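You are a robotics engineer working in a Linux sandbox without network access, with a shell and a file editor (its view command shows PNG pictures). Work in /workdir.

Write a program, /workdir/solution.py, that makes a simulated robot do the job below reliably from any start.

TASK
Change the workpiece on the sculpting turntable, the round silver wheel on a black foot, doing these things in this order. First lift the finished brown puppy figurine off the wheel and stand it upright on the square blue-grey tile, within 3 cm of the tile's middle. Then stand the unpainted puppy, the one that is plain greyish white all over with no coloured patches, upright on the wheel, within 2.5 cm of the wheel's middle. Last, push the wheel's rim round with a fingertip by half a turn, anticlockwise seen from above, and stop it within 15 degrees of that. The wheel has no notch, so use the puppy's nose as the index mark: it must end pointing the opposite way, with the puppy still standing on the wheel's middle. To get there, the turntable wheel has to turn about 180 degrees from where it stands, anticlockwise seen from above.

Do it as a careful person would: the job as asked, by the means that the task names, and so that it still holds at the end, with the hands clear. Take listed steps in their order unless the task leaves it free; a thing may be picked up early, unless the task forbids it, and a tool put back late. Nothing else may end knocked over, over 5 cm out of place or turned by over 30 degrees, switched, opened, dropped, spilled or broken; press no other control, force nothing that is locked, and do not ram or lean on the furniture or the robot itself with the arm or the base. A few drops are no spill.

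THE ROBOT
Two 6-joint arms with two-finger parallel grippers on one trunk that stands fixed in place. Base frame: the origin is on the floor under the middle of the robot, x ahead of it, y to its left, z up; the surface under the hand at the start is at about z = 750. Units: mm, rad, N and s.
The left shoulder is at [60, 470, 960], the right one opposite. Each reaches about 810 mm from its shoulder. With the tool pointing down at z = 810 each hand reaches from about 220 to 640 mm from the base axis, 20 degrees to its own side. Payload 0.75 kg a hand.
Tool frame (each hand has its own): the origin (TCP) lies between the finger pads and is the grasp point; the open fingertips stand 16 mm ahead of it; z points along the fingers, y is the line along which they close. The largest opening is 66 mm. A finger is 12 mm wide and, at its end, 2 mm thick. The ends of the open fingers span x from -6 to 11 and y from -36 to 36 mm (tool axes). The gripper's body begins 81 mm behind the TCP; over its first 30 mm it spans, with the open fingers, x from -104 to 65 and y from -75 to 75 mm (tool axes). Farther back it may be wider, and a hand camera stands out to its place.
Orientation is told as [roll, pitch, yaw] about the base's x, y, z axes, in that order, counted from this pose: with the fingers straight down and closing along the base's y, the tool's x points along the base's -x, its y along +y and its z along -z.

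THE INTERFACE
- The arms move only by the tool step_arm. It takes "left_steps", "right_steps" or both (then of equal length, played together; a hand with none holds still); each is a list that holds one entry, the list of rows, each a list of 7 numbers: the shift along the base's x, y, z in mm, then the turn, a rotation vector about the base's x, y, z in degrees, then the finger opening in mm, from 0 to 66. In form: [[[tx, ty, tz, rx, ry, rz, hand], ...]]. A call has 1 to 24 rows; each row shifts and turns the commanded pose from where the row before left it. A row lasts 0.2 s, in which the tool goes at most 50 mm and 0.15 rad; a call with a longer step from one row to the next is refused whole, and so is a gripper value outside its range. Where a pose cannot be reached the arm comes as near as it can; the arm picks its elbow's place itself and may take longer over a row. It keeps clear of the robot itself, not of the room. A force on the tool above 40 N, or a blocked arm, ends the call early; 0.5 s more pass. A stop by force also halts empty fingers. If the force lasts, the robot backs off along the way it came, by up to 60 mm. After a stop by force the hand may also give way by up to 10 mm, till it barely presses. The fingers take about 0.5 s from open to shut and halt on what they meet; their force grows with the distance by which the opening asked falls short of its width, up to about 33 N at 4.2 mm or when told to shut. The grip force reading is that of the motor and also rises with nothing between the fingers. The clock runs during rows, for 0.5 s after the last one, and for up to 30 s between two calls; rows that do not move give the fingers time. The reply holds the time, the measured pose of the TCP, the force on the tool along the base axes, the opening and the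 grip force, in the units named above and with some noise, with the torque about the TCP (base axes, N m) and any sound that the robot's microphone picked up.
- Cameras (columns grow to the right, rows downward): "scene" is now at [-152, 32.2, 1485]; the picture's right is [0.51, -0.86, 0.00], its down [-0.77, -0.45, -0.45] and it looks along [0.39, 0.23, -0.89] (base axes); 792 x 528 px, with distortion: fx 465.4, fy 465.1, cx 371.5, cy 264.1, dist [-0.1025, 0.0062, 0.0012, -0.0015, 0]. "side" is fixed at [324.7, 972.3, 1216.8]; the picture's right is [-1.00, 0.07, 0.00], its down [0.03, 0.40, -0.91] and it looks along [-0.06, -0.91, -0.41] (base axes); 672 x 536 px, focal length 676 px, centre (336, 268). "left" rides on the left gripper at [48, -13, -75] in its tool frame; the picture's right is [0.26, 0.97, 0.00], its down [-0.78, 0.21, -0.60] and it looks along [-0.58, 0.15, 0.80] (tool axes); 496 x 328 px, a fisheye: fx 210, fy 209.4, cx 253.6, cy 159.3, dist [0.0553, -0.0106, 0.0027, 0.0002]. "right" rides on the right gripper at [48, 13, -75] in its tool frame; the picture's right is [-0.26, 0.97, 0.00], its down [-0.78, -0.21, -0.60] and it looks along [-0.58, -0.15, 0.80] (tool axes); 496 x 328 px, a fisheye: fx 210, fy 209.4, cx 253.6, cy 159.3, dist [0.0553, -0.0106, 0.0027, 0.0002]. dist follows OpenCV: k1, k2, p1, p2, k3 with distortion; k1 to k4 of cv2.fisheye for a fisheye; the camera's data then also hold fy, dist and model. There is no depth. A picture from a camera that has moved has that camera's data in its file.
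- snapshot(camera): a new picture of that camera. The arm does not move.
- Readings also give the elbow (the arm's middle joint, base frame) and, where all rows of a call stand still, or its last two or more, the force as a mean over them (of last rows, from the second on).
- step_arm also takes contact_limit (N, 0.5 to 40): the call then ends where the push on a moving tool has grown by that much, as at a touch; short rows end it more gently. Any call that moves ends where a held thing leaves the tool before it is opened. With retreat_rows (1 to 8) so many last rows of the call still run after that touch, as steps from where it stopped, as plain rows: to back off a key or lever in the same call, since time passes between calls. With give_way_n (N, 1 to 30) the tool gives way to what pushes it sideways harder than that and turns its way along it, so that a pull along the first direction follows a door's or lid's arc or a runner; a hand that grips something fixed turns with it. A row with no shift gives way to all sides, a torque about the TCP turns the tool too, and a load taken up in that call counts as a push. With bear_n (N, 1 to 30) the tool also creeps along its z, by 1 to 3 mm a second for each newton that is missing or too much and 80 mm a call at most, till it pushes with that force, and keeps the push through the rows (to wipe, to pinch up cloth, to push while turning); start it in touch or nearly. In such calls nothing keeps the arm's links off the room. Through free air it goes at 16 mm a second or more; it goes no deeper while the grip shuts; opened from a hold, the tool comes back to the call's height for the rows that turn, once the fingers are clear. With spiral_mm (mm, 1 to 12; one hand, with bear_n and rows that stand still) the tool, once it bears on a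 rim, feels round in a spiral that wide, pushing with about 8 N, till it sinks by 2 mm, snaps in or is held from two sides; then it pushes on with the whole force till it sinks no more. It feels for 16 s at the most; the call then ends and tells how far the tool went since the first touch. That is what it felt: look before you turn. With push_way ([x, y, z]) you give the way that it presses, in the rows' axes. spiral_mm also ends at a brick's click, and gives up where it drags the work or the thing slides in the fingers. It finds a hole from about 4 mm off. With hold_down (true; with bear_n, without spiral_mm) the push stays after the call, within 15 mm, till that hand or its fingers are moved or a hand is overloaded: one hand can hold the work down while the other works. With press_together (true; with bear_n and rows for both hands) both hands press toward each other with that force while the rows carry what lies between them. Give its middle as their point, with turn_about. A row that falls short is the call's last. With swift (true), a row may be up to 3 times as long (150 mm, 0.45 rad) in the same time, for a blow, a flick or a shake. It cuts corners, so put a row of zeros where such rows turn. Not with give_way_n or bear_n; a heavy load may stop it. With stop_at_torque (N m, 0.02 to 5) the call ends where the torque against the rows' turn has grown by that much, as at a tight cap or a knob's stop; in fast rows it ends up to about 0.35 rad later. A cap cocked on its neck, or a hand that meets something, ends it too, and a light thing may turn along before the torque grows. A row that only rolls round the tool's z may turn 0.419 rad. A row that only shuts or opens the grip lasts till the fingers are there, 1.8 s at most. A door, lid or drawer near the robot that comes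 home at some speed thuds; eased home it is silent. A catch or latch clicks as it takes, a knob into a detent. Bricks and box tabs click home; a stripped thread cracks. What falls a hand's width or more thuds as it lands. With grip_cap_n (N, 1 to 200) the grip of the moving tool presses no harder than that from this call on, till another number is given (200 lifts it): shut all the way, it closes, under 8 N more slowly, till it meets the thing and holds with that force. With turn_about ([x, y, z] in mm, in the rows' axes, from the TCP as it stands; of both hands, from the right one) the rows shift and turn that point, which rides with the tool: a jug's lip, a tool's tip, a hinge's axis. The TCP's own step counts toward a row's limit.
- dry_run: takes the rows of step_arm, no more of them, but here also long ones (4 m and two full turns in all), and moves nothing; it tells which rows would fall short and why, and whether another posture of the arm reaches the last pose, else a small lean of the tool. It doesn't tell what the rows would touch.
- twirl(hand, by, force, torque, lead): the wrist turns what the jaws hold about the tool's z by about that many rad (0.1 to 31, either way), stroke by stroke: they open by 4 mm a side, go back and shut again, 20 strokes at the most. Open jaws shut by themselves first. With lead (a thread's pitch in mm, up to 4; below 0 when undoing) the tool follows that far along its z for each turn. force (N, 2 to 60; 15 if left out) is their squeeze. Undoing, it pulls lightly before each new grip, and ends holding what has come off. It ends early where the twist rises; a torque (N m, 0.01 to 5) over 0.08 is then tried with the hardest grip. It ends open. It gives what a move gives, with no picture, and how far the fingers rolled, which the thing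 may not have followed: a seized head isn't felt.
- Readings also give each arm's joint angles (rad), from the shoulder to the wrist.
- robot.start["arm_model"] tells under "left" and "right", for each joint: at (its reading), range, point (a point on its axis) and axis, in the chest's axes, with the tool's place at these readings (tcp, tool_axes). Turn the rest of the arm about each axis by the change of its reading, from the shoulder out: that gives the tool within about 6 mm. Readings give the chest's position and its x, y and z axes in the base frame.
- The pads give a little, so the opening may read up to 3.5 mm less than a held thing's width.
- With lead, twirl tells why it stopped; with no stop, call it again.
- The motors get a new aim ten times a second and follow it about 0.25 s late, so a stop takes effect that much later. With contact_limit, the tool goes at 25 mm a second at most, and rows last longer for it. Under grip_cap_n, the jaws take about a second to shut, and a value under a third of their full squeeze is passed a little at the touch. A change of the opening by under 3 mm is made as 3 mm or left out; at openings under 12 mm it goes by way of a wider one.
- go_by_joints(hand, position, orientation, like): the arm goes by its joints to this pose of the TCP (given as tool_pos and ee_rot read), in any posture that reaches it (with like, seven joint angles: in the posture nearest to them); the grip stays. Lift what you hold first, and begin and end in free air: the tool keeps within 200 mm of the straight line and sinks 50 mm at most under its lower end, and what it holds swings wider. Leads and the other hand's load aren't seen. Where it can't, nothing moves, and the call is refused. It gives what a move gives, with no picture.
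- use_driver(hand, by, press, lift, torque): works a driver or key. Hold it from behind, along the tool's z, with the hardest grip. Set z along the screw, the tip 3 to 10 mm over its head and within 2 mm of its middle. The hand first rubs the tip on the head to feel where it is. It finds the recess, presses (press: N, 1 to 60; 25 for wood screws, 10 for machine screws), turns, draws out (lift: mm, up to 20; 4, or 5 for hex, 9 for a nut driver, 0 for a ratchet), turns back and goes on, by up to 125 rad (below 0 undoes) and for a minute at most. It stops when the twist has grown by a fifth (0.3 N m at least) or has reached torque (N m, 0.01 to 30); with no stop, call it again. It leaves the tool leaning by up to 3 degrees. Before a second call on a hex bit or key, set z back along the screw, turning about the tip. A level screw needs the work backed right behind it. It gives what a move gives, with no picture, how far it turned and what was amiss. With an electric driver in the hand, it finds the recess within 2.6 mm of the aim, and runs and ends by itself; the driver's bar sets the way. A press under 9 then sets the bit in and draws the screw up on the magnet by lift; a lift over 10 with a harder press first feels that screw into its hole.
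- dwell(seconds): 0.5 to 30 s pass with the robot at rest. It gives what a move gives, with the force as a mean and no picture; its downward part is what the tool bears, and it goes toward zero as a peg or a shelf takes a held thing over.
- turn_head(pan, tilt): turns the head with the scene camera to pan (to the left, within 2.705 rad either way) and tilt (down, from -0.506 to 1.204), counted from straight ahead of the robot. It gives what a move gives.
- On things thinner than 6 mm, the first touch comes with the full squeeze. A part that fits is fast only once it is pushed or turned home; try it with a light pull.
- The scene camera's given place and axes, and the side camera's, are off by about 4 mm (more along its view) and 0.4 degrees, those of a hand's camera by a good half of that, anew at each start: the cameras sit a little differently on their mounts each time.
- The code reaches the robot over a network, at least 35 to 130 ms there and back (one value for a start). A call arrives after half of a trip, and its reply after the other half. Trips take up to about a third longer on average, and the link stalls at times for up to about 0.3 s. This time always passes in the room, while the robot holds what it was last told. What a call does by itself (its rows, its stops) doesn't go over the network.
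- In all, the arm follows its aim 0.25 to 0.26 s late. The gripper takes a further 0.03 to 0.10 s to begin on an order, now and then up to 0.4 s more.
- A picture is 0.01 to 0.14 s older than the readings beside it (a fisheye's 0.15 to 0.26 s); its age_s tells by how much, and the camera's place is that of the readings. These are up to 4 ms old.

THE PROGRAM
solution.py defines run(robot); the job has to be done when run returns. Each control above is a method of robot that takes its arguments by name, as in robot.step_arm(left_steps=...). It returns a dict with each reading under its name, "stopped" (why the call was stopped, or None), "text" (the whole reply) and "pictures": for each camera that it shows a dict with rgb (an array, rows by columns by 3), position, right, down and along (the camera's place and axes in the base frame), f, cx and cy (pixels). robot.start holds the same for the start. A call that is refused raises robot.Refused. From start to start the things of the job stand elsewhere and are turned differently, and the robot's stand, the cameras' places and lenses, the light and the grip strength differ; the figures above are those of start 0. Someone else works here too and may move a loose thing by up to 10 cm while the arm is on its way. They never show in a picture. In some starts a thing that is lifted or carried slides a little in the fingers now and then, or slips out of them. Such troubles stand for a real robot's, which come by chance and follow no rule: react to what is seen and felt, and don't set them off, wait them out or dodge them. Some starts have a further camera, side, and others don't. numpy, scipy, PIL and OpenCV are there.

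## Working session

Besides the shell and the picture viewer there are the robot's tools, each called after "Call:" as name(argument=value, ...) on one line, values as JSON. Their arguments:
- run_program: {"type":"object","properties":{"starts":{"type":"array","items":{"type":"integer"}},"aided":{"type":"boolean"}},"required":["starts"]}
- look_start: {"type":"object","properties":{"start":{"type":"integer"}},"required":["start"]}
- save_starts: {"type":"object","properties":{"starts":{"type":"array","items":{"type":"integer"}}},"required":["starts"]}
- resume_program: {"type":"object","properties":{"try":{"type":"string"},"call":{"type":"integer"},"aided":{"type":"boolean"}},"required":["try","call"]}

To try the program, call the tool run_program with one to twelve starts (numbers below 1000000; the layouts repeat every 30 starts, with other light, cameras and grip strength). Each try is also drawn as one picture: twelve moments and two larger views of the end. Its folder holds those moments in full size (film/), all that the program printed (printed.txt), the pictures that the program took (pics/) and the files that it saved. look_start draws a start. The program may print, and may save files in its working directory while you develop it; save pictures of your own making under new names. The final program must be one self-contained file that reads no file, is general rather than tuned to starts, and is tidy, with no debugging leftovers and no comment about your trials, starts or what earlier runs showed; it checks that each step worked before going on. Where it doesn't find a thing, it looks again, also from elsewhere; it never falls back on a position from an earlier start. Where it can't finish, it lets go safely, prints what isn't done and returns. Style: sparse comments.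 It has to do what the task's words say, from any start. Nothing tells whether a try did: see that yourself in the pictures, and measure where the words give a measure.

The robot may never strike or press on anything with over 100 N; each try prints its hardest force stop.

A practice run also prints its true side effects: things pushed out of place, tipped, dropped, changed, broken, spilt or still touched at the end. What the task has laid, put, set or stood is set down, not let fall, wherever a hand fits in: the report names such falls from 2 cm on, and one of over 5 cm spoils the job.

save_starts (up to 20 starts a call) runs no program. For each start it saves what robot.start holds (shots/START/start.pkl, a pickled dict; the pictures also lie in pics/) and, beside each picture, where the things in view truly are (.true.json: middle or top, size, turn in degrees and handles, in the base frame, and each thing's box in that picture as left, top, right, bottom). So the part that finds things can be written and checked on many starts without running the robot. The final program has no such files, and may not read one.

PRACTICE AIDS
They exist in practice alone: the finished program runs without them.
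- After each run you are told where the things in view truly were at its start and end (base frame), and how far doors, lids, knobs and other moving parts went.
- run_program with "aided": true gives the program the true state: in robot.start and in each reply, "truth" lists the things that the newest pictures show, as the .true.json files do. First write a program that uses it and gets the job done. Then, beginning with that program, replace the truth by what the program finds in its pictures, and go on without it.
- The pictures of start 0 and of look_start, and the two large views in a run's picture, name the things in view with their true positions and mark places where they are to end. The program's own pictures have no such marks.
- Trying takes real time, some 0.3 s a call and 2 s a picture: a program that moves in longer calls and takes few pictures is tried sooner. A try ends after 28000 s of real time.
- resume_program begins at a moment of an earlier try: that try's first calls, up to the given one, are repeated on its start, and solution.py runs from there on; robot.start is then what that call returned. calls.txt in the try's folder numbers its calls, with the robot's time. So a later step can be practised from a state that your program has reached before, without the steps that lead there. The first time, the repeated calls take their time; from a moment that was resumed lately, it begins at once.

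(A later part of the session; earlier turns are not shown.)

View /workdir/dev/a.png

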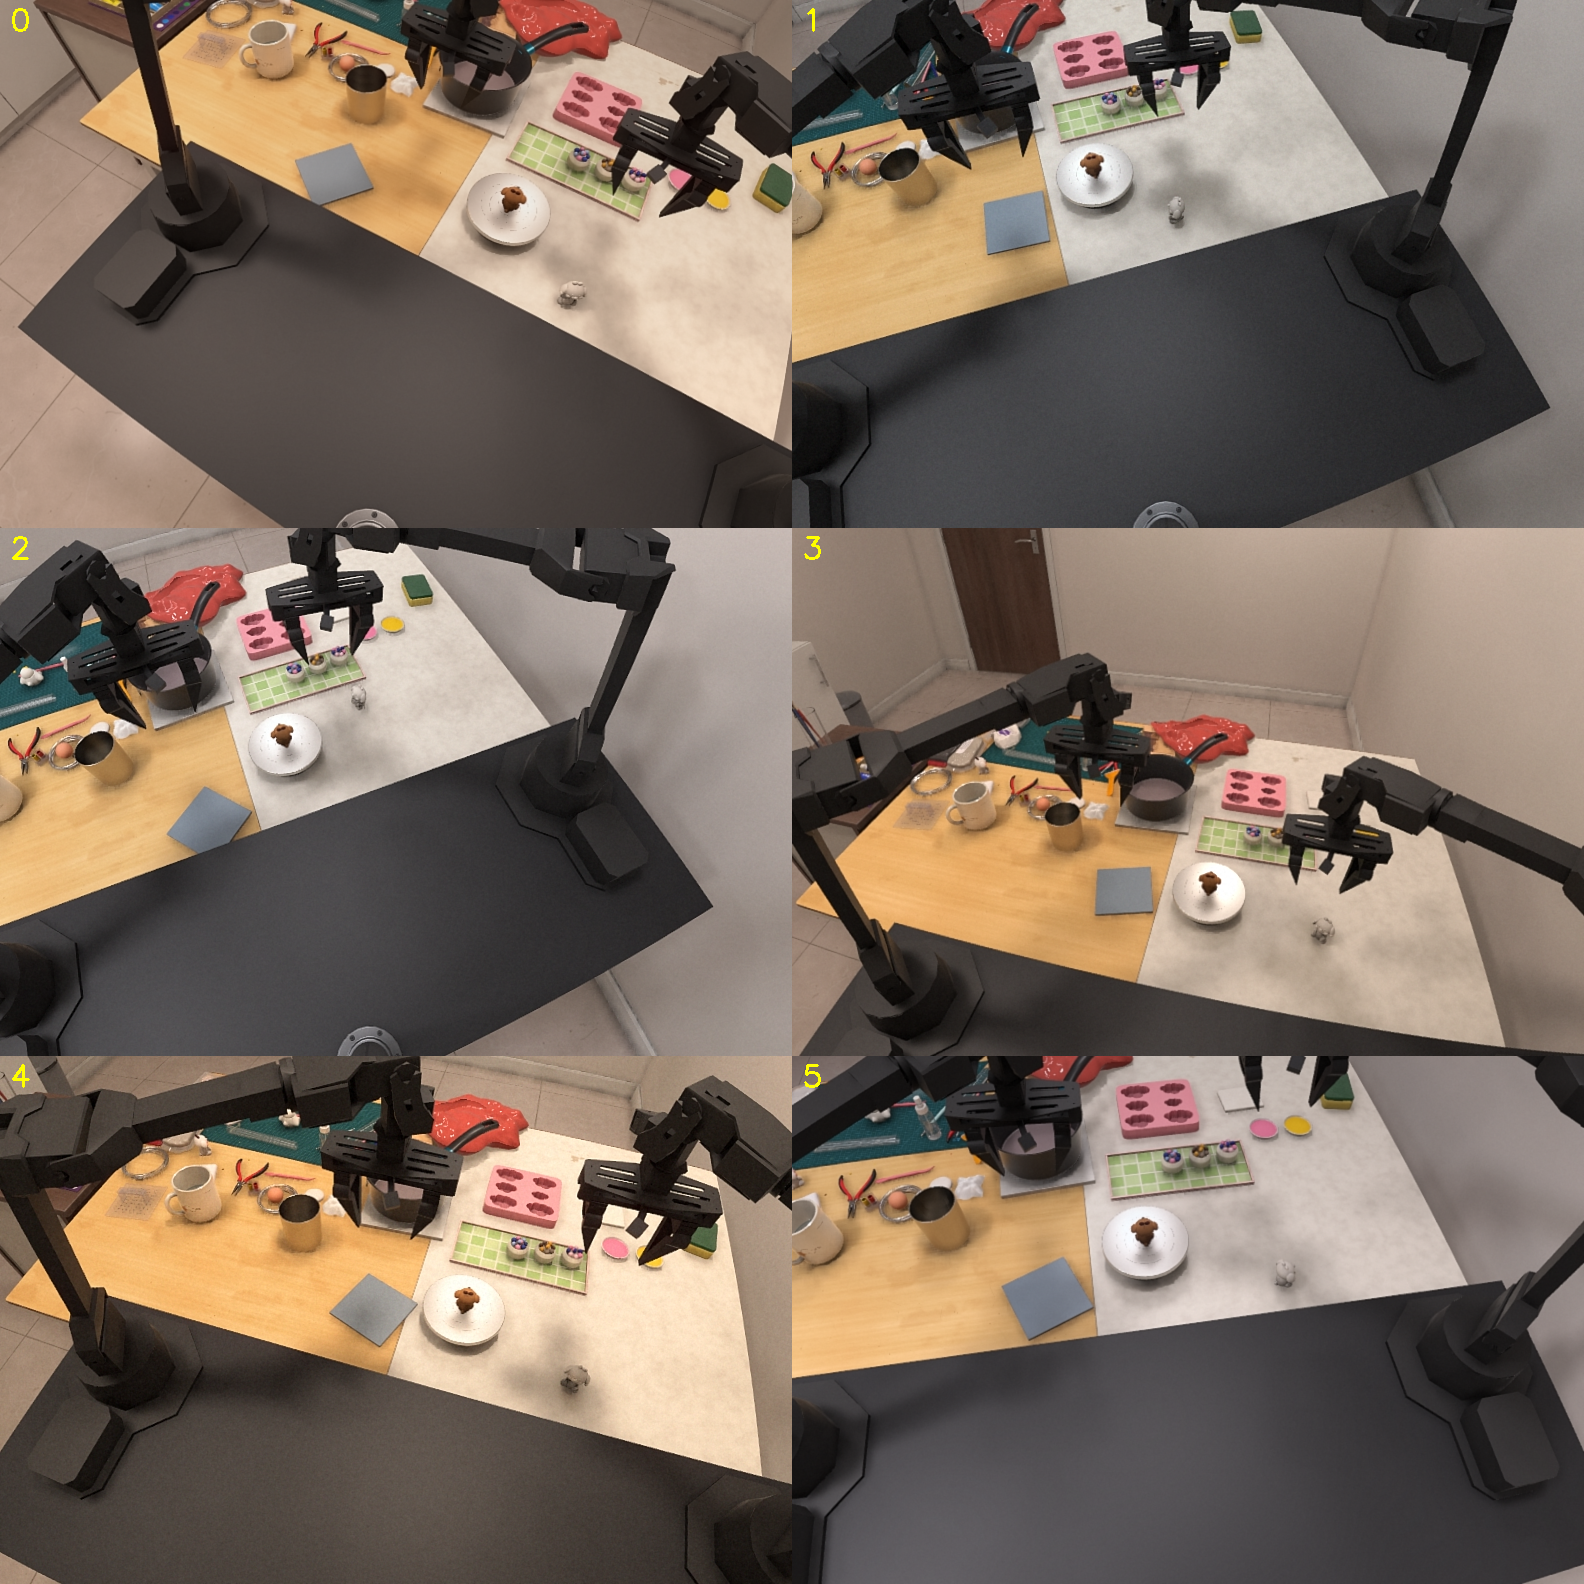

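View /workdir/dev/b.png

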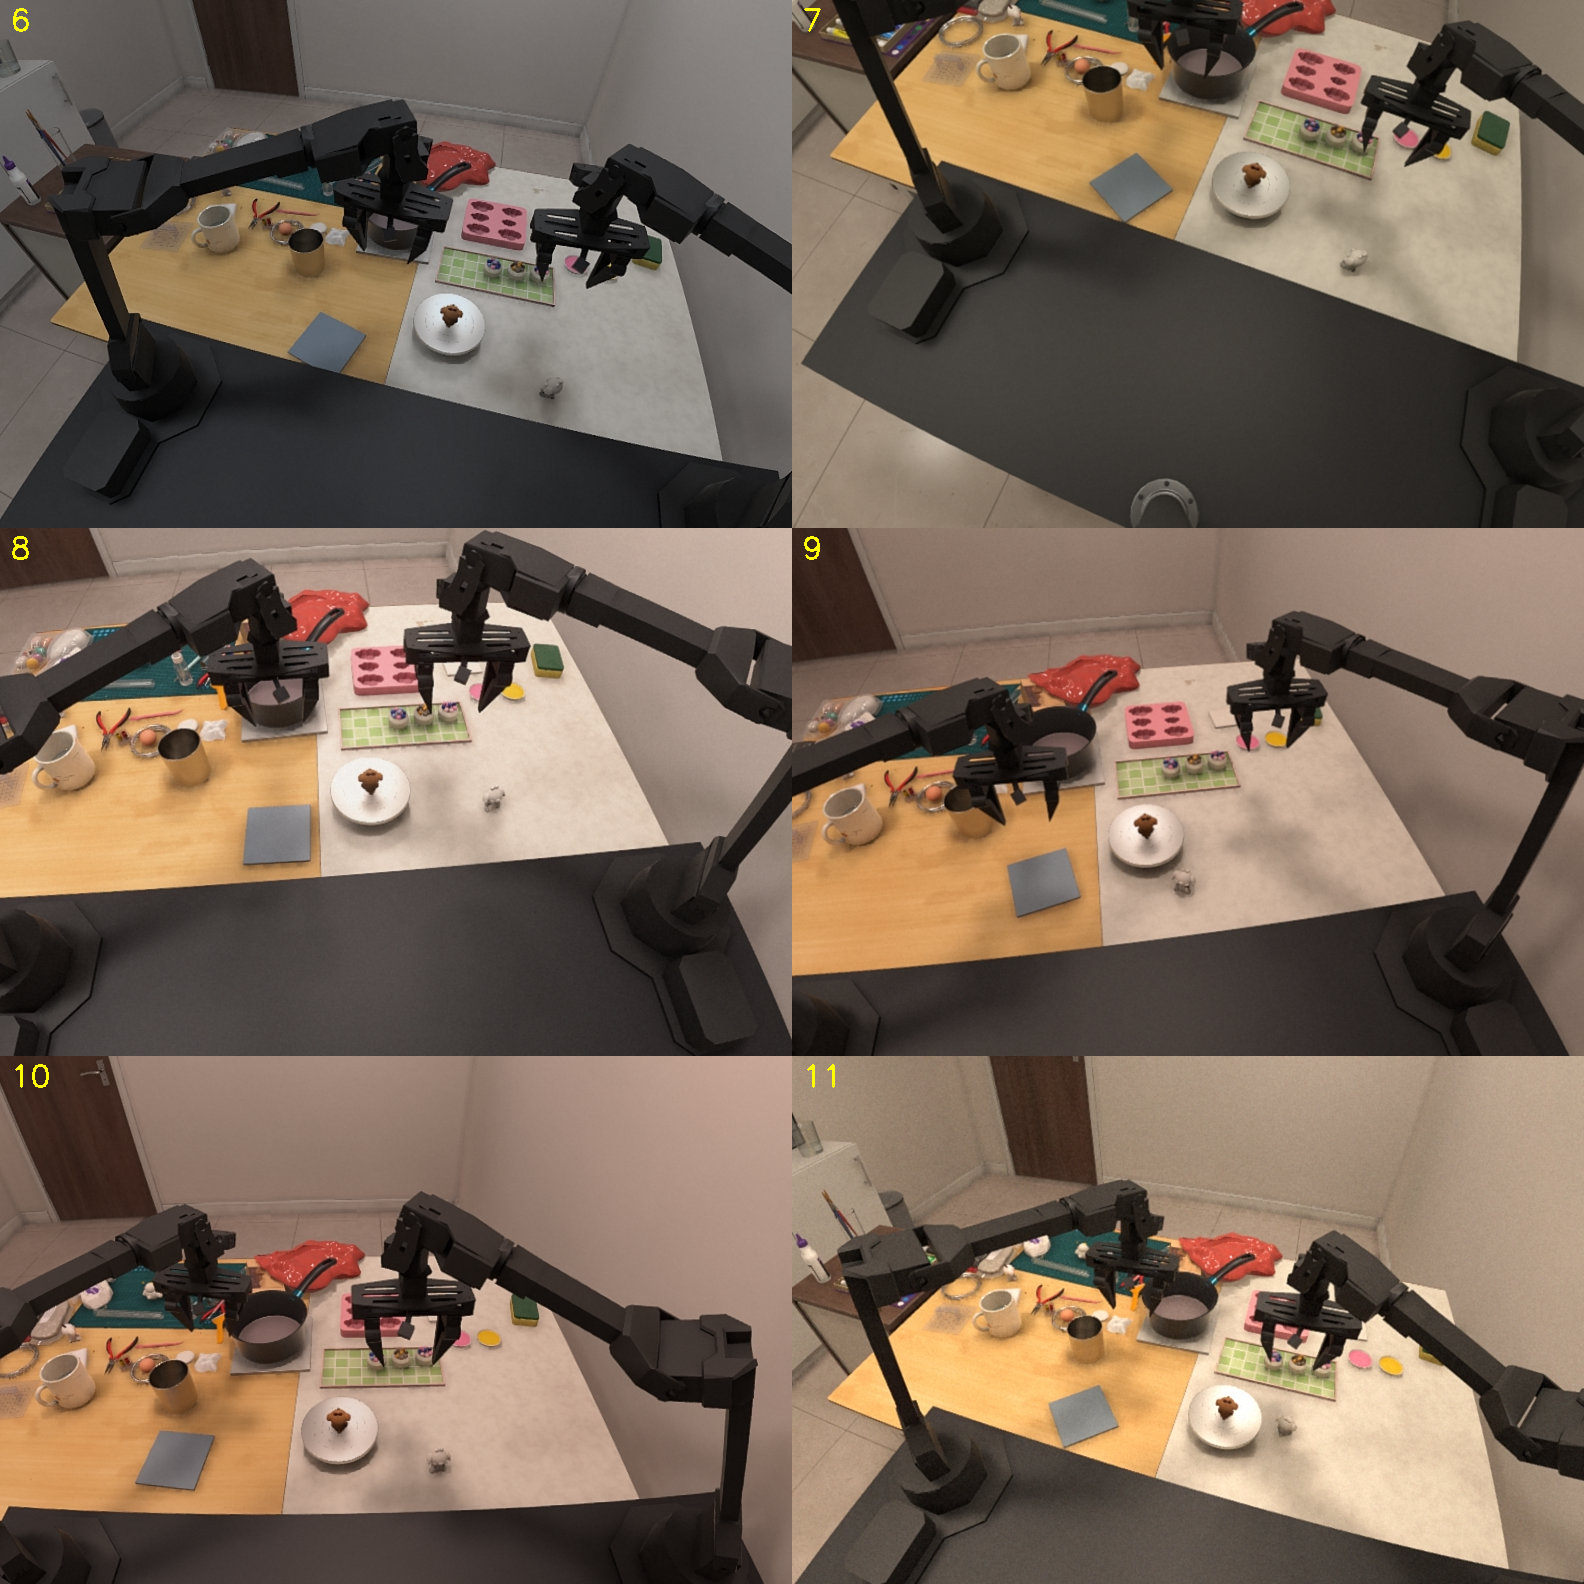

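View /workdir/dev/c.png

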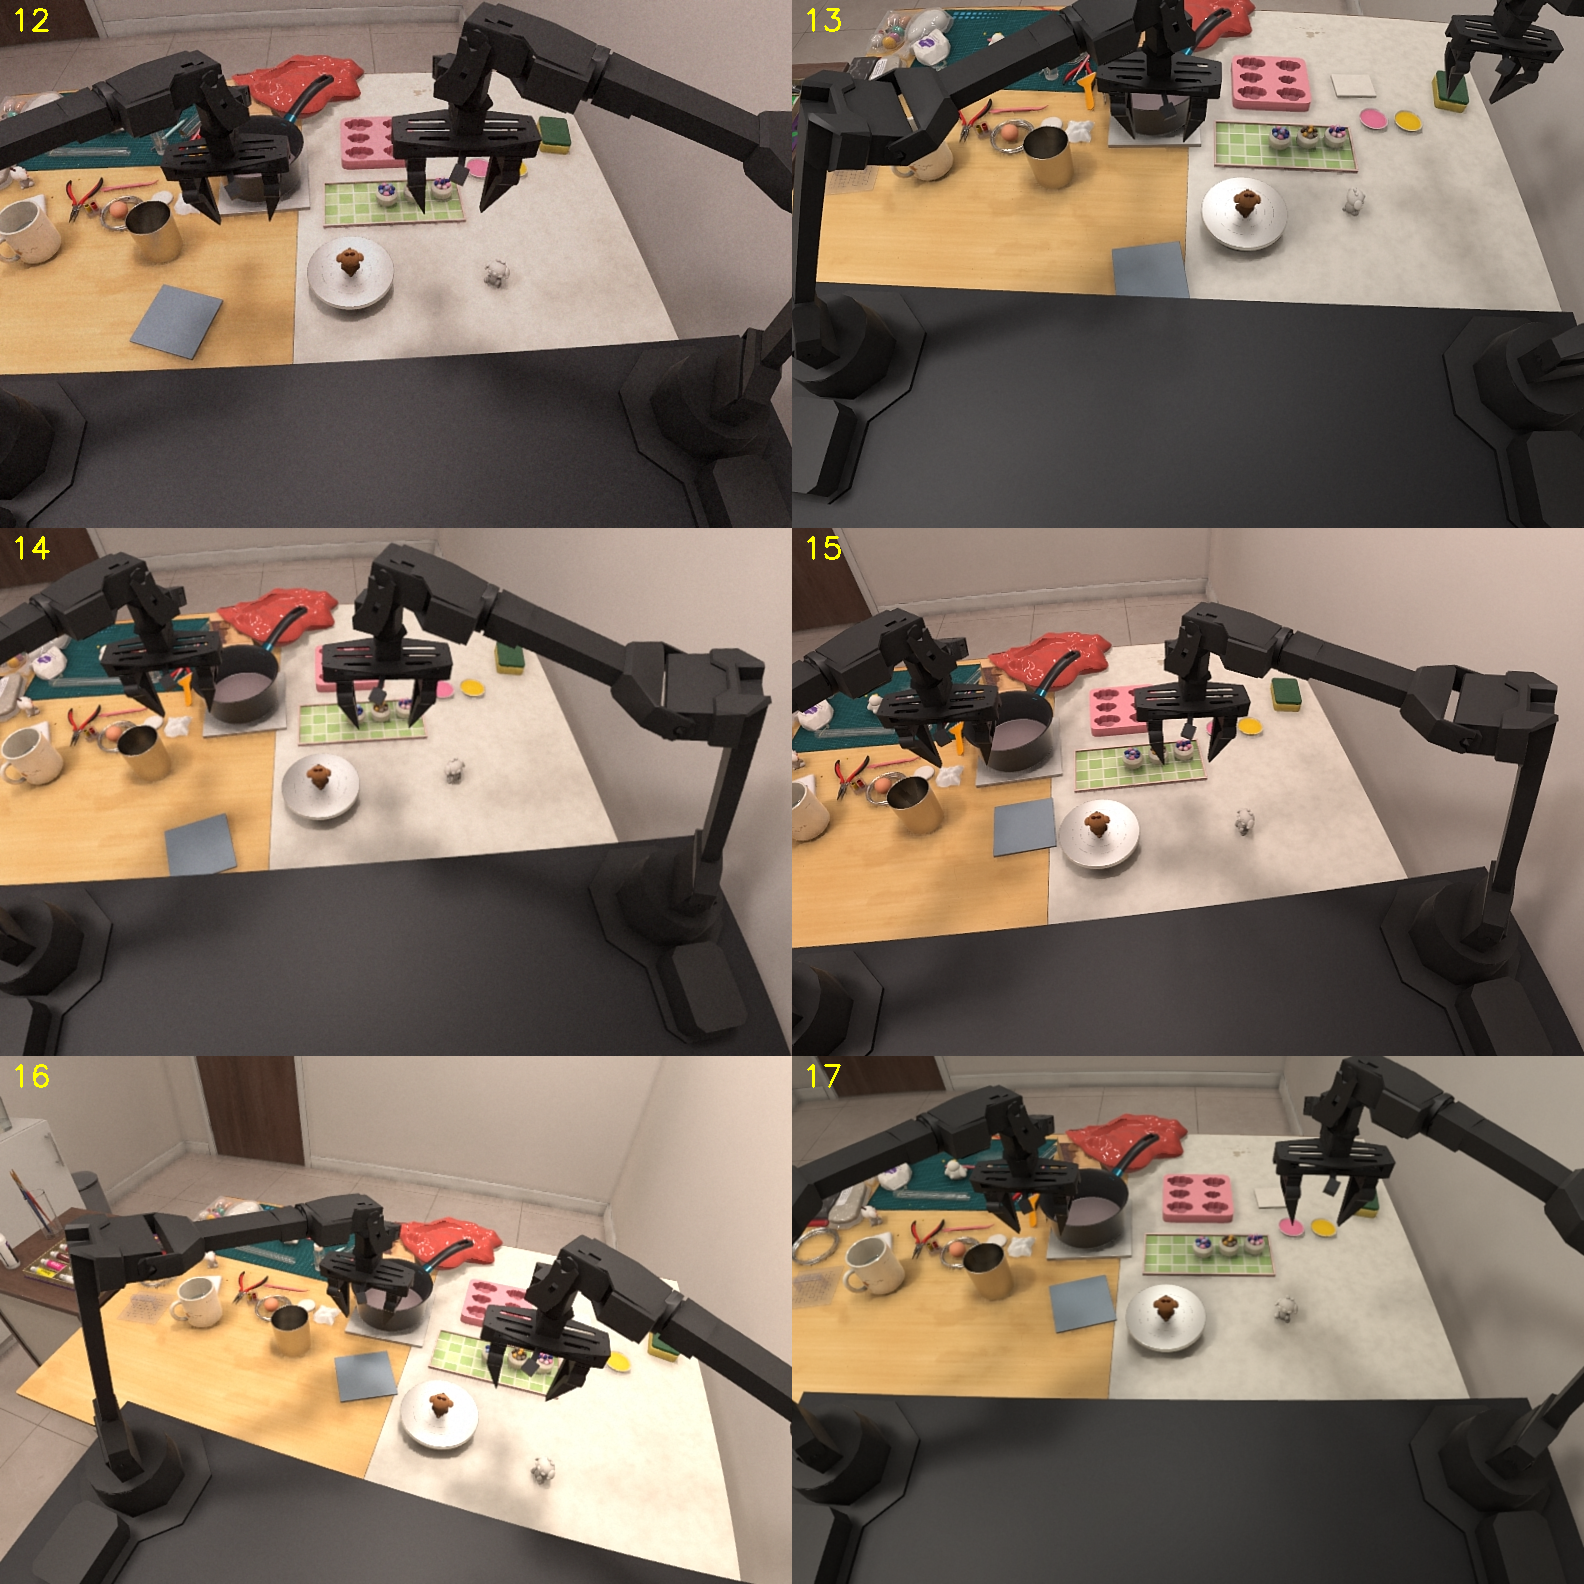

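```bash
cd /workdir; cat > dev/zoom.py <<'E'
import pickle, json, sys, numpy as np, cv2
def load(i): return pickle.load(open(f'/workdir/shots/{i}/start.pkl','rb'))
def crop(i,cam,name,half,z):
    s=load(i); th=json.load(open(f'/workdir/shots/{i}/pics/000_{cam}.true.json'))['things']
    t=[t for t in th if t['name']==name and 'box' in t]
    if not t: return np.zeros((2*half*z,2*half*z,3),np.uint8)
    b=t[0]['box']; c=((b[0]+b[2])/2,(b[1]+b[3])/2)
    im=cv2.getRectSubPix(s['pictures'][cam]['rgb'],(2*half,2*half),c)
    im=cv2.resize(im,None,fx=z,fy=z,interpolation=cv2.INTER_CUBIC)
    cv2.putText(im,f"{i} {t[0].get('yaw')}",(3,14),0,0.5,(255,0,0),1)
    return im
rows=[]
for cam,name,half,z in [('scene','unpainted puppy figurine',25,4),('right','unpainted puppy figurine',25,4),('side','unpainted puppy figurine',25,4),('side','brown puppy figurine',25,4),('scene','turntable wheel',50,2)]:
    rows.append(np.hstack([crop(i,cam,name,half,z) for i in range(0,7)]))
cv2.imwrite('dev/a.png',np.vstack(rows)[...,::-1])
E
python3 dev/zoom.py
```

```text
(no output)
```

View /workdir/dev/a.png

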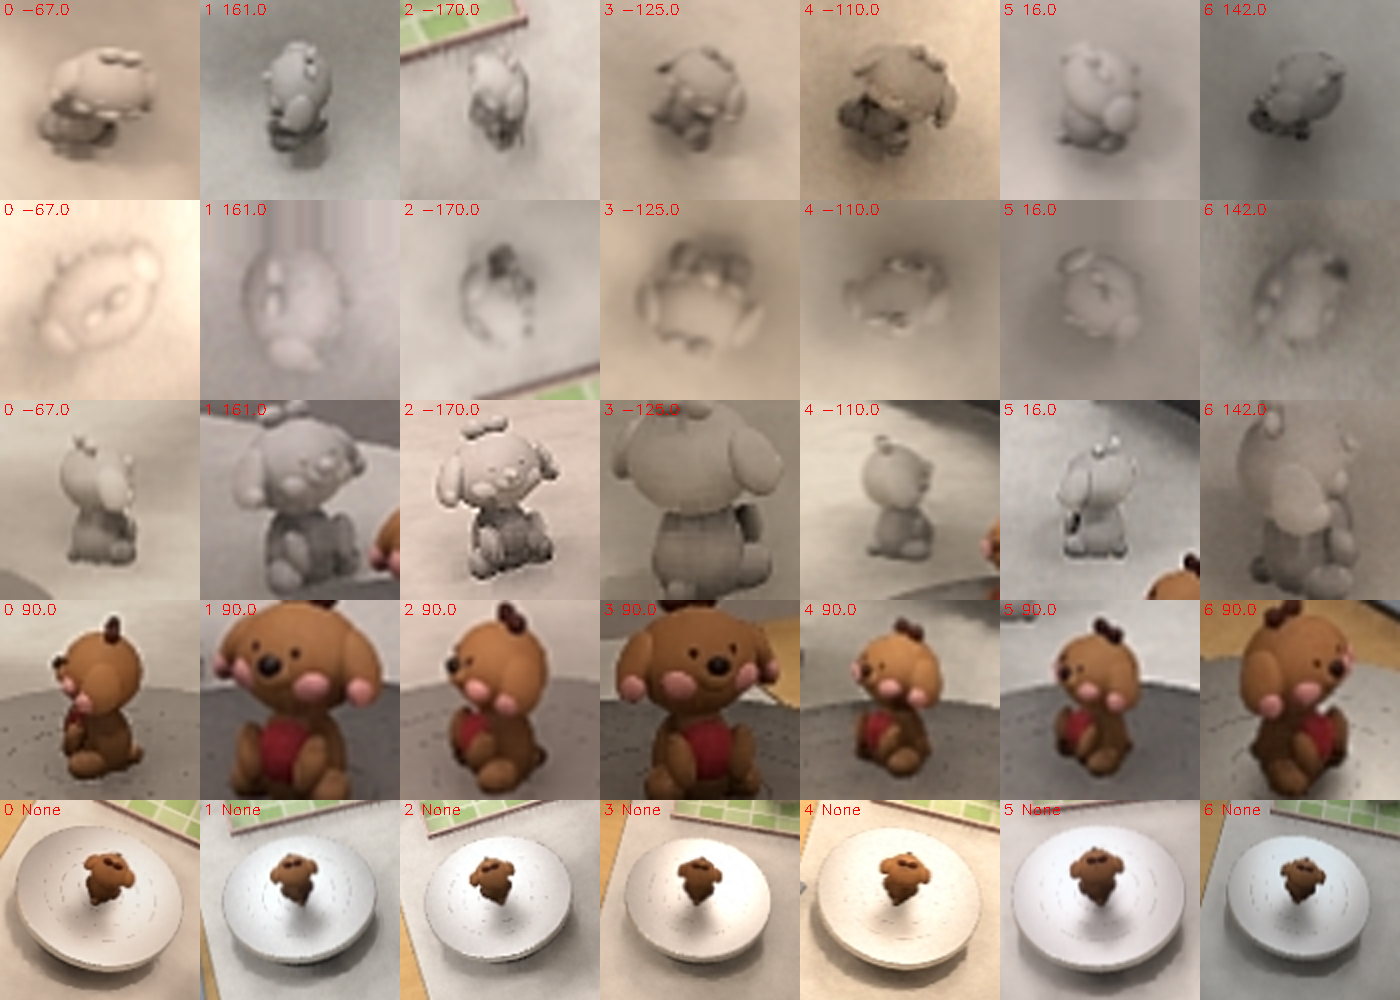

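```bash
cd /workdir; cat > dev/base.py <<'E'
import pickle, numpy as np, cv2
from scipy.spatial.transform import Rotation as Rot
R0=np.diag([-1.,1,-1])
def rotz(d): return Rot.from_euler('z',d,degrees=True).as_matrix()
def roty(d): return Rot.from_euler('y',d,degrees=True).as_matrix()
def rotx(d): return Rot.from_euler('x',d,degrees=True).as_matrix()
class Rig:
    def __init__(s,robot):
        s.r=robot; s.last=robot.start; s.log=[]; s.grip={'left':66,'right':66}
        s.cmd={h:s.pose(h) for h in('left','right')}
    def pose(s,h):
        return np.array(s.last[h+'_tool_pos'],float), Rot.from_euler('xyz',s.last[h+'_ee_rot']).as_matrix()@R0
    def call(s,name,tag='',**k):
        r=getattr(s.r,name)(**k)
        if 'left_tool_pos' in r: s.last=r
        s.log.append((name,tag,k,r))
        return r
    def rows(s,h,rows,tag='',**k):
        for row in rows:
            p,R=s.cmd[h]; s.cmd[h]=(p+row[:3],Rot.from_rotvec(row[3:6],degrees=True).as_matrix()@R)
        r=s.call('step_arm',tag,**{h+'_steps':[[[float(v) for v in x] for x in rows]]},**k)
        p,R=s.pose(h)
        print(tag,h,'t',r['t'],'pos',p,'err',np.round(p-s.cmd[h][0],1),'rerr',np.round(Rot.from_matrix(R@s.cmd[h][1].T).as_rotvec(degrees=True),1),'F',r[h+'_contact_force'],'open',r[h+'_opening'],r[h+'_finger_force'],r['stopped'],list(r.get('pictures',{})))
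        return r
    def go(s,h,p,R,step=30,tag='',hold=0,**k):
        p0,Rc=s.cmd[h]; d=np.array(p,float)-p0; w=Rot.from_matrix(R@Rc.T).as_rotvec(degrees=True)
        n=int(max(1,np.ceil(np.linalg.norm(d)/step),np.ceil(np.linalg.norm(w)/8)))
        rows=[list(d/n)+list(w/n)+[s.grip[h]]]*n+[[0]*6+[s.grip[h]]]*hold
        for i in range(0,len(rows),24): r=s.rows(h,rows[i:i+24],tag,**k)
        return r
    def snap(s,c,tag=''): return s.call('snapshot',tag,camera=c)
    def save(s): pickle.dump((s.r.start,s.log),open('log.pkl','wb'))
def thing(r,name):
    T=r['truth']
    if isinstance(T,dict): T=T.get('things',T)
    for t in T:
        if t['name']==name and 'centre' in t: return t
E
cat dev/base.py > solution.py; cat >> solution.py <<'E'
def run(robot):
    g=Rig(robot)
    print(robot.start['truth'])
    b=np.array(thing(robot.start,'brown puppy figurine')['centre']); w=np.array(thing(robot.start,'unpainted puppy figurine')['centre'])
    r=g.call('turn_head',pan=0,tilt=0.95); print(r['text'],list(r['pictures']))
    r=g.go('right',[330,-300,960],R0); print(r['text'])
    g.go('right',[330,-300,960],R0)
    g.go('right',[330,-300,960],R0)
    for yaw in (0,-45,-90,45,90,135):
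        g.go('left',b+[0,0,80],rotz(yaw)@R0,tag=f'b{yaw}',hold=2)
        r=g.snap('left',f'b{yaw}')
    print(r['text'],r.keys())
    g.go('left',b+[0,0,55],rotz(90)@R0,hold=2); g.snap('left','blow')
    g.snap('scene'); g.snap('side')
    g.go('left',[330,300,960],R0)
    for yaw in (0,45,90,-45,-90):
        g.go('right',w+[0,0,80],rotz(yaw)@R0,tag=f'w{yaw}',hold=2)
        r=g.snap('right',f'w{yaw}')
    g.snap('scene'); g.snap('side')
    g.save()
E
```

```text
(no output)
```

Call:
run_program(starts=[3], aided=true)

```text
start 3: the program ran to its end; ended at 42 s after 33 calls; force stops 0; side effects: none; picture: runs/002_start3/film.png
truly, at the start (base frame, mm): brown puppy figurine middle [418.0, 50.0, 817.0], turned 90.0 degrees; grey work tile middle [408.0, 230.0, 753.0], turned -163.0 degrees; unpainted puppy figurine middle [383.0, -182.0, 776.0], turned -125.0 degrees; sculpting turntable top [420.0, 50.0, 791.0], turned 90.0 degrees; turntable wheel middle [420.0, 50.0, 786.0], turned to 0.0 degrees (shut 0.0, open 360.0); sculpting turntable middle [420.0, 50.0, 765.0], turned 90.0 degrees; clay pebble pot middle [619.0, -84.0, 775.0], turned 130.0 degrees; clay flower pot middle [625.0, -140.0, 775.0], turned 90.0 degrees; clay berry pot middle [613.0, -28.0, 775.0], turned 170.0 degrees; checked drying tray middle [610.0, -40.0, 754.0], turned 90.0 degrees; steel tool cup middle [520.0, 405.0, 795.0], turned 90.0 degrees; pink paint dish middle [695.0, -235.0, 756.0], turned 90.0 degrees; crumpled tissue middle [632.0, 376.0, 760.0]
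truly, at the end (base frame, mm): brown puppy figurine middle [418.0, 50.0, 817.0], turned 90.0 degrees; grey work tile middle [408.0, 230.0, 753.0], turned -163.0 degrees; unpainted puppy figurine middle [383.0, -182.0, 776.0], turned -125.0 degrees; sculpting turntable top [420.0, 50.0, 791.0], turned 90.0 degrees; turntable wheel middle [420.0, 50.0, 786.0], turned to 0.0 degrees (shut 0.0, open 360.0); sculpting turntable middle [420.0, 50.0, 765.0], turned 90.0 degrees; clay flower pot middle [625.0, -140.0, 775.0], turned 90.0 degrees; clay pebble pot middle [619.0, -84.0, 775.0], turned 130.0 degrees; steel tool cup middle [520.0, 405.0, 795.0], turned 90.0 degrees; checked drying tray middle [610.0, -40.0, 754.0], turned 90.0 degrees; clay berry pot middle [613.0, -28.0, 775.0], turned 170.0 degrees; pink paint dish middle [695.0, -235.0, 756.0], turned 90.0 degrees; yellow paint dish middle [695.0, -310.0, 756.0], turned 90.0 degrees; crumpled tissue middle [632.0, 376.0, 760.0]; peach clay ball middle [612.0, 510.0, 765.0]; white clay disc middle [648.0, 433.0, 754.0]
truly, parts that move: turntable wheel turns from 0 (shut) to 360 (open) degrees: 0 at the start, 0 to 0 on the way, 0 at the end
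, 1.655, 0.693]
left_elbow: [122.0, 418.0, 1255.0]
right_tool_pos: [328.7, -298.7, 960.1]
right_ee_rot: [-0.003, 0.012, 0.0]
right_contact_force: [11.3, 7.5, 1.2]
right_ft_torque: [-0.27, 0.32, 0.01]
right_opening: 66.0
right_finger_force: 0.0
right_joint angles: [0.565, -0.066, 0.0, 1.99, 0.005, 1.232, 0.564]
right_elbow: [93.0, -448.8, 1263.0]
right joints allow a turn about the tool's z of: [2.443, -3.491]
chest position: [-0.1, -0.0, 960.1]
chest axes: [[1.0, 0.0, 0.0], [0.0, 1.0, 0.0], [0.0, 0.0, 1.0]]
head pan, tilt: [0.0, 0.948]
 right t 3.9 pos [ 328.7 -300.3  959.7] err [-1.3 -0.3 -0.3] rerr [-0.2  0.7  0. ] F [12.5, 8.7, 0.8] open 66.0 0.0 None []
 right t 4.8 pos [ 328.6 -300.4  959.7] err [-1.4 -0.4 -0.3] rerr [-0.2  0.7  0. ] F [11.1, 8.3, 1.9] open 66.0 0.1 None []
b0 left t 7.6 pos [415.2  52.5 895.3] err [-2.8  2.5 -1.7] rerr [0.1 0.2 0.1] F [-9.3, 12.4, 0.0] open 66.0 0.0 None []
b-45 left t 10.0 pos [414.4  51.8 895.2] err [-3.6  1.8 -1.8] rerr [-0.2  0.4  0.2] F [-9.5, 10.3, -0.9] open 66.0 0.0 None []
b-90 left t 12.3 pos [414.6  51.6 896.2] err [-3.4  1.6 -0.8] rerr [0.1 1.2 0.1] F [-18.8, 20.7, -3.9] open 66.0 0.0 None []
b45 left t 16.9 pos [415.9  53.8 890. ] err [-2.1  3.8 -7. ] rerr [ 1.2  0.1 -0.3] F [-11.6, 14.4, -5.1] open 66.0 0.0 None []
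b90 left t 19.3 pos [416.2  52.9 896.5] err [-1.8  2.9 -0.5] rerr [ 1.7 -0.  -0.4] F [-18.0, 21.3, -2.8] open 66.0 0.1 None []
b135 left t 21.3 pos [416.1  52.5 896.1] err [-1.9  2.5 -0.9] rerr [ 1.6  0.7 -9.7] F [-3.2, 3.2, 1.5] open 66.0 0.0 None []
taken dict_keys(['stopped', 'text', 'taken', 'truth', 'pictures'])
 left t 23.7 pos [417.3  52.1 875.1] err [-0.7  2.1  3.1] rerr [ 1.1  0.  -9. ] F [3.4, -4.3, 5.8] open 66.0 0.0 None []
 left t 27.2 pos [332.5 299.4 958.1] err [ 2.5 -0.6 -1.9] rerr [ 0.3  0.5 -9. ] F [11.1, -8.8, -1.1] open 66.0 0.0 None []
w0 right t 29.4 pos [ 379.9 -185.   860.3] err [-3.1 -3.   4.3] rerr [ 0.3 -0.  -0.1] F [-9.1, -8.9, 1.6] open 66.0 0.1 None []
w45 right t 31.8 pos [ 380.4 -183.4  860.5] err [-2.6 -1.4  4.5] rerr [ 0.6  0.5 -0.1] F [-9.2, -7.9, -0.3] open 66.0 0.1 None []
w90 right t 34.1 pos [ 381.3 -183.   860.7] err [-1.7 -1.   4.7] rerr [ 0.2  1.7 -0.2] F [-10.7, -9.0, 0.0] open 66.0 0.1 None []
w-45 right t 38.7 pos [ 381.9 -183.6  854.9] err [-1.1 -1.6 -1.1] rerr [-0.6 -0.3  0.4] F [1.9, 1.3, -2.0] open 66.0 0.0 None []
w-90 right t 41.1 pos [ 381.2 -183.8  857.7] err [-1.8 -1.8  1.7] rerr [-1.5 -0.2  0.4] F [-6.1, -6.0, -0.2] open 66.0 0.0 None []
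```

```bash
cd /workdir; ls runs/002_start3 runs/002_start3/pics | head -80; head -c 5000 runs/002_start3/printed.txt | tail -c 2500; cat > dev/lg.py <<'E'
import pickle,glob,numpy as np,cv2,sys
def load(run):
    d=glob.glob(f'/workdir/runs/{int(run):03d}_*')[0]
    f=glob.glob(d+'/**/log.pkl',recursive=True)[0]
    return pickle.load(open(f,'rb'))
def sheet(ims,cols,path,z=1):
    h=max(i.shape[0] for i in ims); w=max(i.shape[1] for i in ims)
    ims=[np.pad(i,((0,h-i.shape[0]),(0,w-i.shape[1]),(0,0))) for i in ims]
    while len(ims)%cols: ims.append(ims[0]*0)
    o=np.vstack([np.hstack(ims[k:k+cols]) for k in range(0,len(ims),cols)])
    if z!=1: o=cv2.resize(o,None,fx=z,fy=z,interpolation=cv2.INTER_CUBIC if z>1 else cv2.INTER_AREA)
    cv2.imwrite(path,o[...,::-1])
E
cd dev; python3 -c "
from lg import *
st,log=load(2)
ims=[p['rgb'] for n,t,k,r in log if n=='snapshot' for c,p in r['pictures'].items() if c in('left','right')]
sheet(ims,3,'a.png')
"
```

```text
runs/002_start3:
calls.txt
film
film.png
log.pkl
pics
printed.txt
solution.py

runs/002_start3/pics:
000_left.json
000_left.png
000_right.json
000_right.png
000_scene.json
000_scene.png
000_side.json
000_side.png
007_left.json
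007_left.png
009_left.json
009_left.png
011_left.json
011_left.png
014_left.json
014_left.png
016_left.json
016_left.png
018_left.json
018_left.png
021_left.json
021_left.png
022_scene.json
022_scene.png
023_side.json
023_side.png
027_right.json
027_right.png
029_right.json
029_right.png
031_right.json
031_right.png
034_right.json
034_right.png
036_right.json
036_right.png
037_scene.json
037_scene.png
038_side.json
038_side.png
002, 1.431, 0.902]
right_elbow: [149.0, -357.4, 1229.9]
chest position: [-0.1, -0.0, 960.1]
chest axes: [[1.0, 0.0, 0.0], [0.0, 1.0, 0.0], [0.0, 0.0, 1.0]]
head pan, tilt: [0.0, 0.948] []
 right t 3.1 pos [ 328.7 -298.7  960.1] err [-1.3  1.3  0.1] rerr [-0.2  0.7  0. ] F [11.3, 7.5, 1.2] open 66.0 0.0 None []
t: 3.1
left_tool_pos: [351.0, 227.9, 1077.3]
left_ee_rot: [0.005, 0.009, 0.0]
left_contact_force: [-1.8, 1.2, -1.8]
left_ft_torque: [0.0, -0.13, 0.05]
left_opening: 66.0
left_finger_force: 0.0
left_joint angles: [0.693, 0.073, 0.0, 1.424, 0.002, 1.655, 0.693]
left_elbow: [122.0, 418.0, 1255.0]
right_tool_pos: [328.7, -298.7, 960.1]
right_ee_rot: [-0.003, 0.012, 0.0]
right_contact_force: [11.3, 7.5, 1.2]
right_ft_torque: [-0.27, 0.32, 0.01]
right_opening: 66.0
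right_finger_force: 0.0
right_joint angles: [0.565, -0.066, 0.0, 1.99, 0.005, 1.232, 0.564]
right_elbow: [93.0, -448.8, 1263.0]
right joints allow a turn about the tool's z of: [2.443, -3.491]
chest position: [-0.1, -0.0, 960.1]
chest axes: [[1.0, 0.0, 0.0], [0.0, 1.0, 0.0], [0.0, 0.0, 1.0]]
head pan, tilt: [0.0, 0.948]
 right t 3.9 pos [ 328.7 -300.3  959.7] err [-1.3 -0.3 -0.3] rerr [-0.2  0.7  0. ] F [12.5, 8.7, 0.8] open 66.0 0.0 None []
 right t 4.8 pos [ 328.6 -300.4  959.7] err [-1.4 -0.4 -0.3] rerr [-0.2  0.7  0. ] F [11.1, 8.3, 1.9] open 66.0 0.1 None []
b0 left t 7.6 pos [415.2  52.5 895.3] err [-2.8  2.5 -1.7] rerr [0.1 0.2 0.1] F [-9.3, 12.4, 0.0] open 66.0 0.0 None []
b-45 left t 10.0 pos [414.4  51.8 895.2] err [-3.6  1.8 -1.8] rerr [-0.2  0.4  0.2] F [-9.5, 10.3, -0.9] open 66.0 0.0 None []
b-90 left t 12.3 pos [414.6  51.6 896.2] err [-3.4  1.6 -0.8] rerr [0.1 1.2 0.1] F [-18.8, 20.7, -3.9] open 66.0 0.0 None []
b45 left t 16.9 pos [415.9  53.8 890. ] err [-2.1  3.8 -7. ] rerr [ 1.2  0.1 -0.3] F [-11.6, 14.4, -5.1] open 66.0 0.0 None []
b90 left t 19.3 pos [416.2  52.9 896.5] err [-1.8  2.9 -0.5] rerr [ 1.7 -0.  -0.4] F [-18.0, 21.3, -2.8] open 66.0 0.1 None []
b135 left t 21.3 pos [416.1  52.5 896.1] err [-1.9  2.5 -0.9] rerr [ 1.6  0.7 -9.7] F [-3.2, 3.2, 1.5] open 66.0 0.0 None []
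taken dict_keys(['stopped', 'text', 'taken', 'truth', 'pictures'])
 left t 23.7 pos [417.3  52.1 875.1] err [-0.7  2.1  3.1] rerr [ 1.1  0.  -9. ] F [3.4, -4.3, 5.8] open 66.0 0.0 None []
 left t 27.2 pos [332.5 299.4 958.1] err [ 2.5 -0.6 -1.9] rerr [ 0.3  0.5 -9. ] F [11.1, -8.8, -1.1] open 66.0 0.0 None []
w0 right t 29.4 pos [ 379.9 -185.   860.3] err [-3.1 -3.   4.3] rerr [ 0.3 -0.  -0.1] F [-9.
```

View /workdir/dev/a.png

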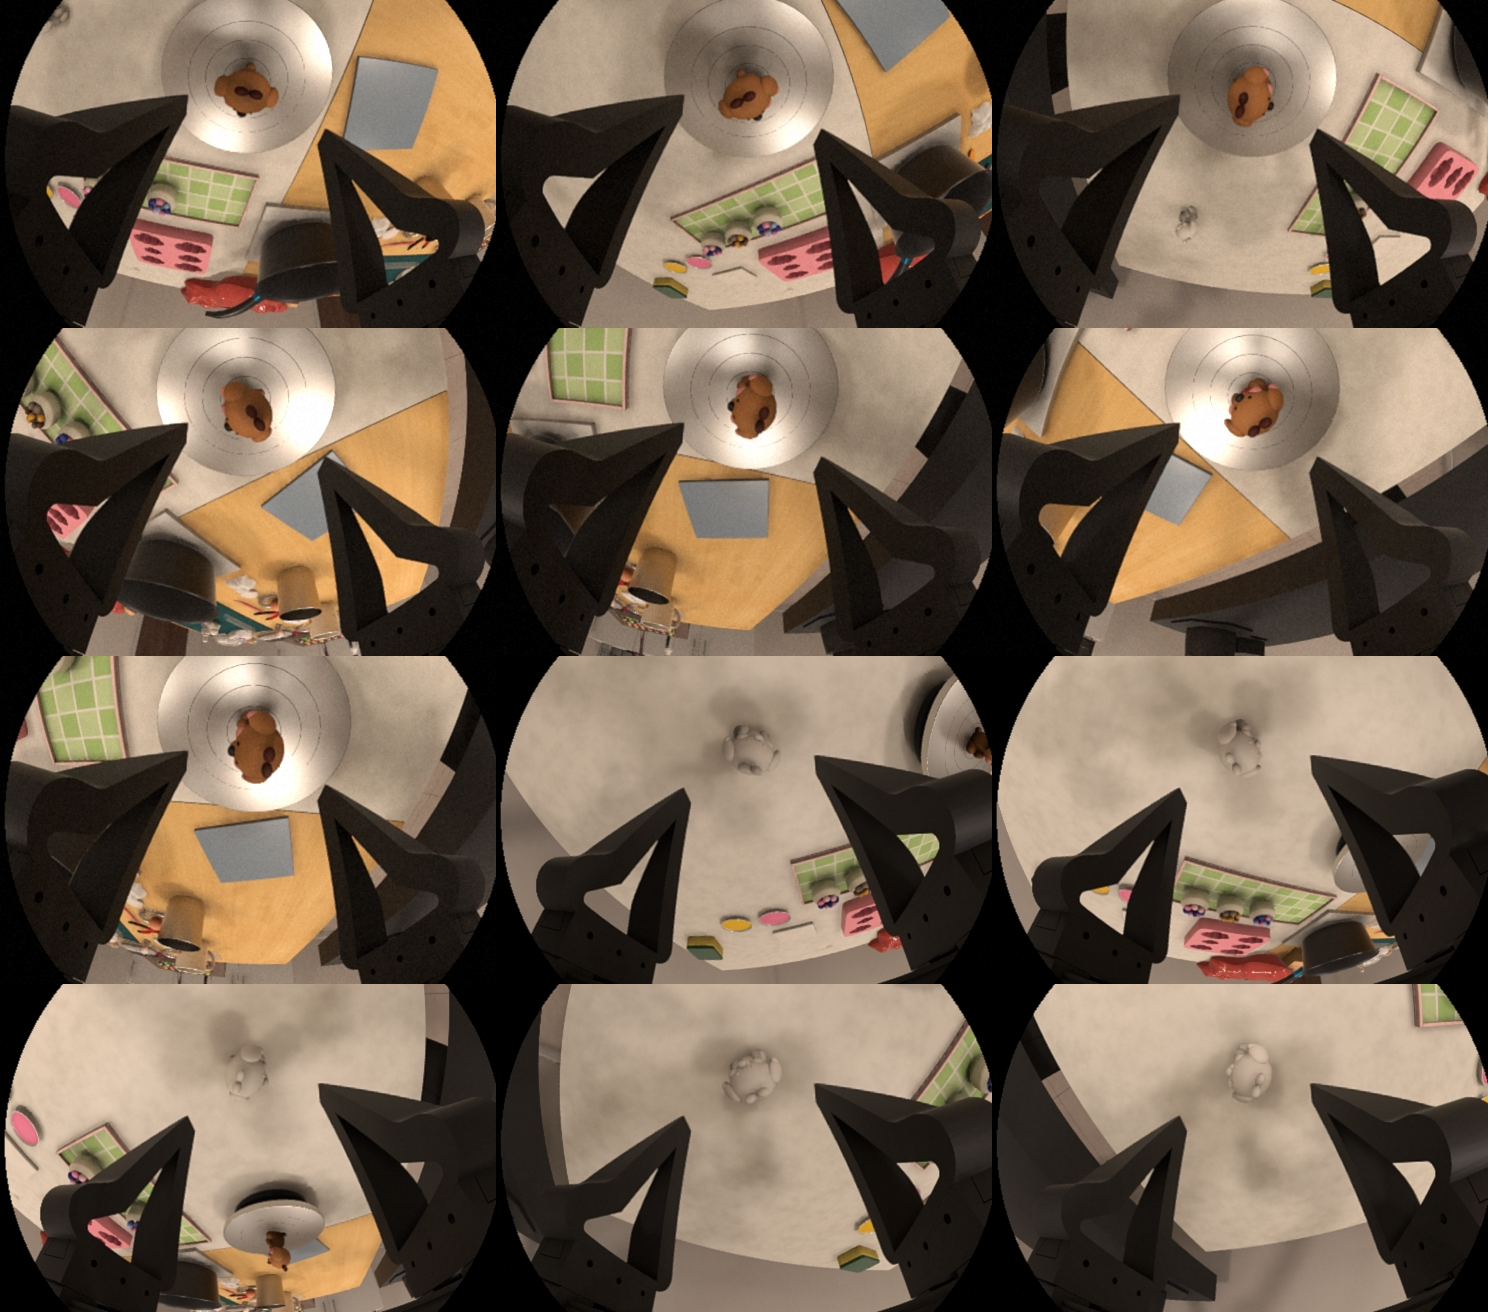

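```bash
cd /workdir/dev; cat > z2.py <<'E'
import pickle, json, sys, numpy as np, cv2
from lg import sheet
def load(i): return pickle.load(open(f'/workdir/shots/{i}/start.pkl','rb'))
ims=[]
for name in ['brown puppy figurine','unpainted puppy figurine']:
  L=[]
  for i in range(20):
    s=load(i); th=json.load(open(f'/workdir/shots/{i}/pics/000_side.true.json'))['things']
    t=[t for t in th if t['name']==name and 'box' in t]
    if not t: continue
    b=t[0]['box']; L.append((b[3]-b[1],i,b,s,t[0]))
  L.sort(key=lambda a:-a[0])
  for h,i,b,s,t in L[:10 if 'brown' in name else 5]:
    c=((b[0]+b[2])/2,(b[1]+b[3])/2); n=int(h*1.1)
    im=cv2.resize(cv2.getRectSubPix(s['pictures']['side']['rgb'],(n,n),c),(300,300),interpolation=cv2.INTER_CUBIC)
    cv2.putText(im,f"{i} {t.get('yaw')} {h}",(3,14),0,0.5,(255,0,0),1); ims.append(im)
    print(i,s['pictures']['side']['position'],h)
sheet(ims,5,'a.png')
E
python3 z2.py
```

```text
11 [ 742.9 -475.9 1141.8] 62
1 [1022.   309.9 1130.1] 60
9 [ 945.6  329.8 1220.3] 59
17 [ 789.3 -578.4 1160.8] 59
19 [ 914.  -513.5 1129.5] 59
12 [1015.1 -368.1 1097.1] 58
15 [ 816.8  609.3 1172.6] 58
3 [1107.6 -264.1 1101.8] 57
14 [ 977.2 -250.3 1213.8] 57
13 [1098.3 -120.4 1139.6] 56
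11 [ 742.9 -475.9 1141.8] 72
19 [ 914.  -513.5 1129.5] 70
17 [ 789.3 -578.4 1160.8] 63
12 [1015.1 -368.1 1097.1] 61
13 [1098.3 -120.4 1139.6] 58
```

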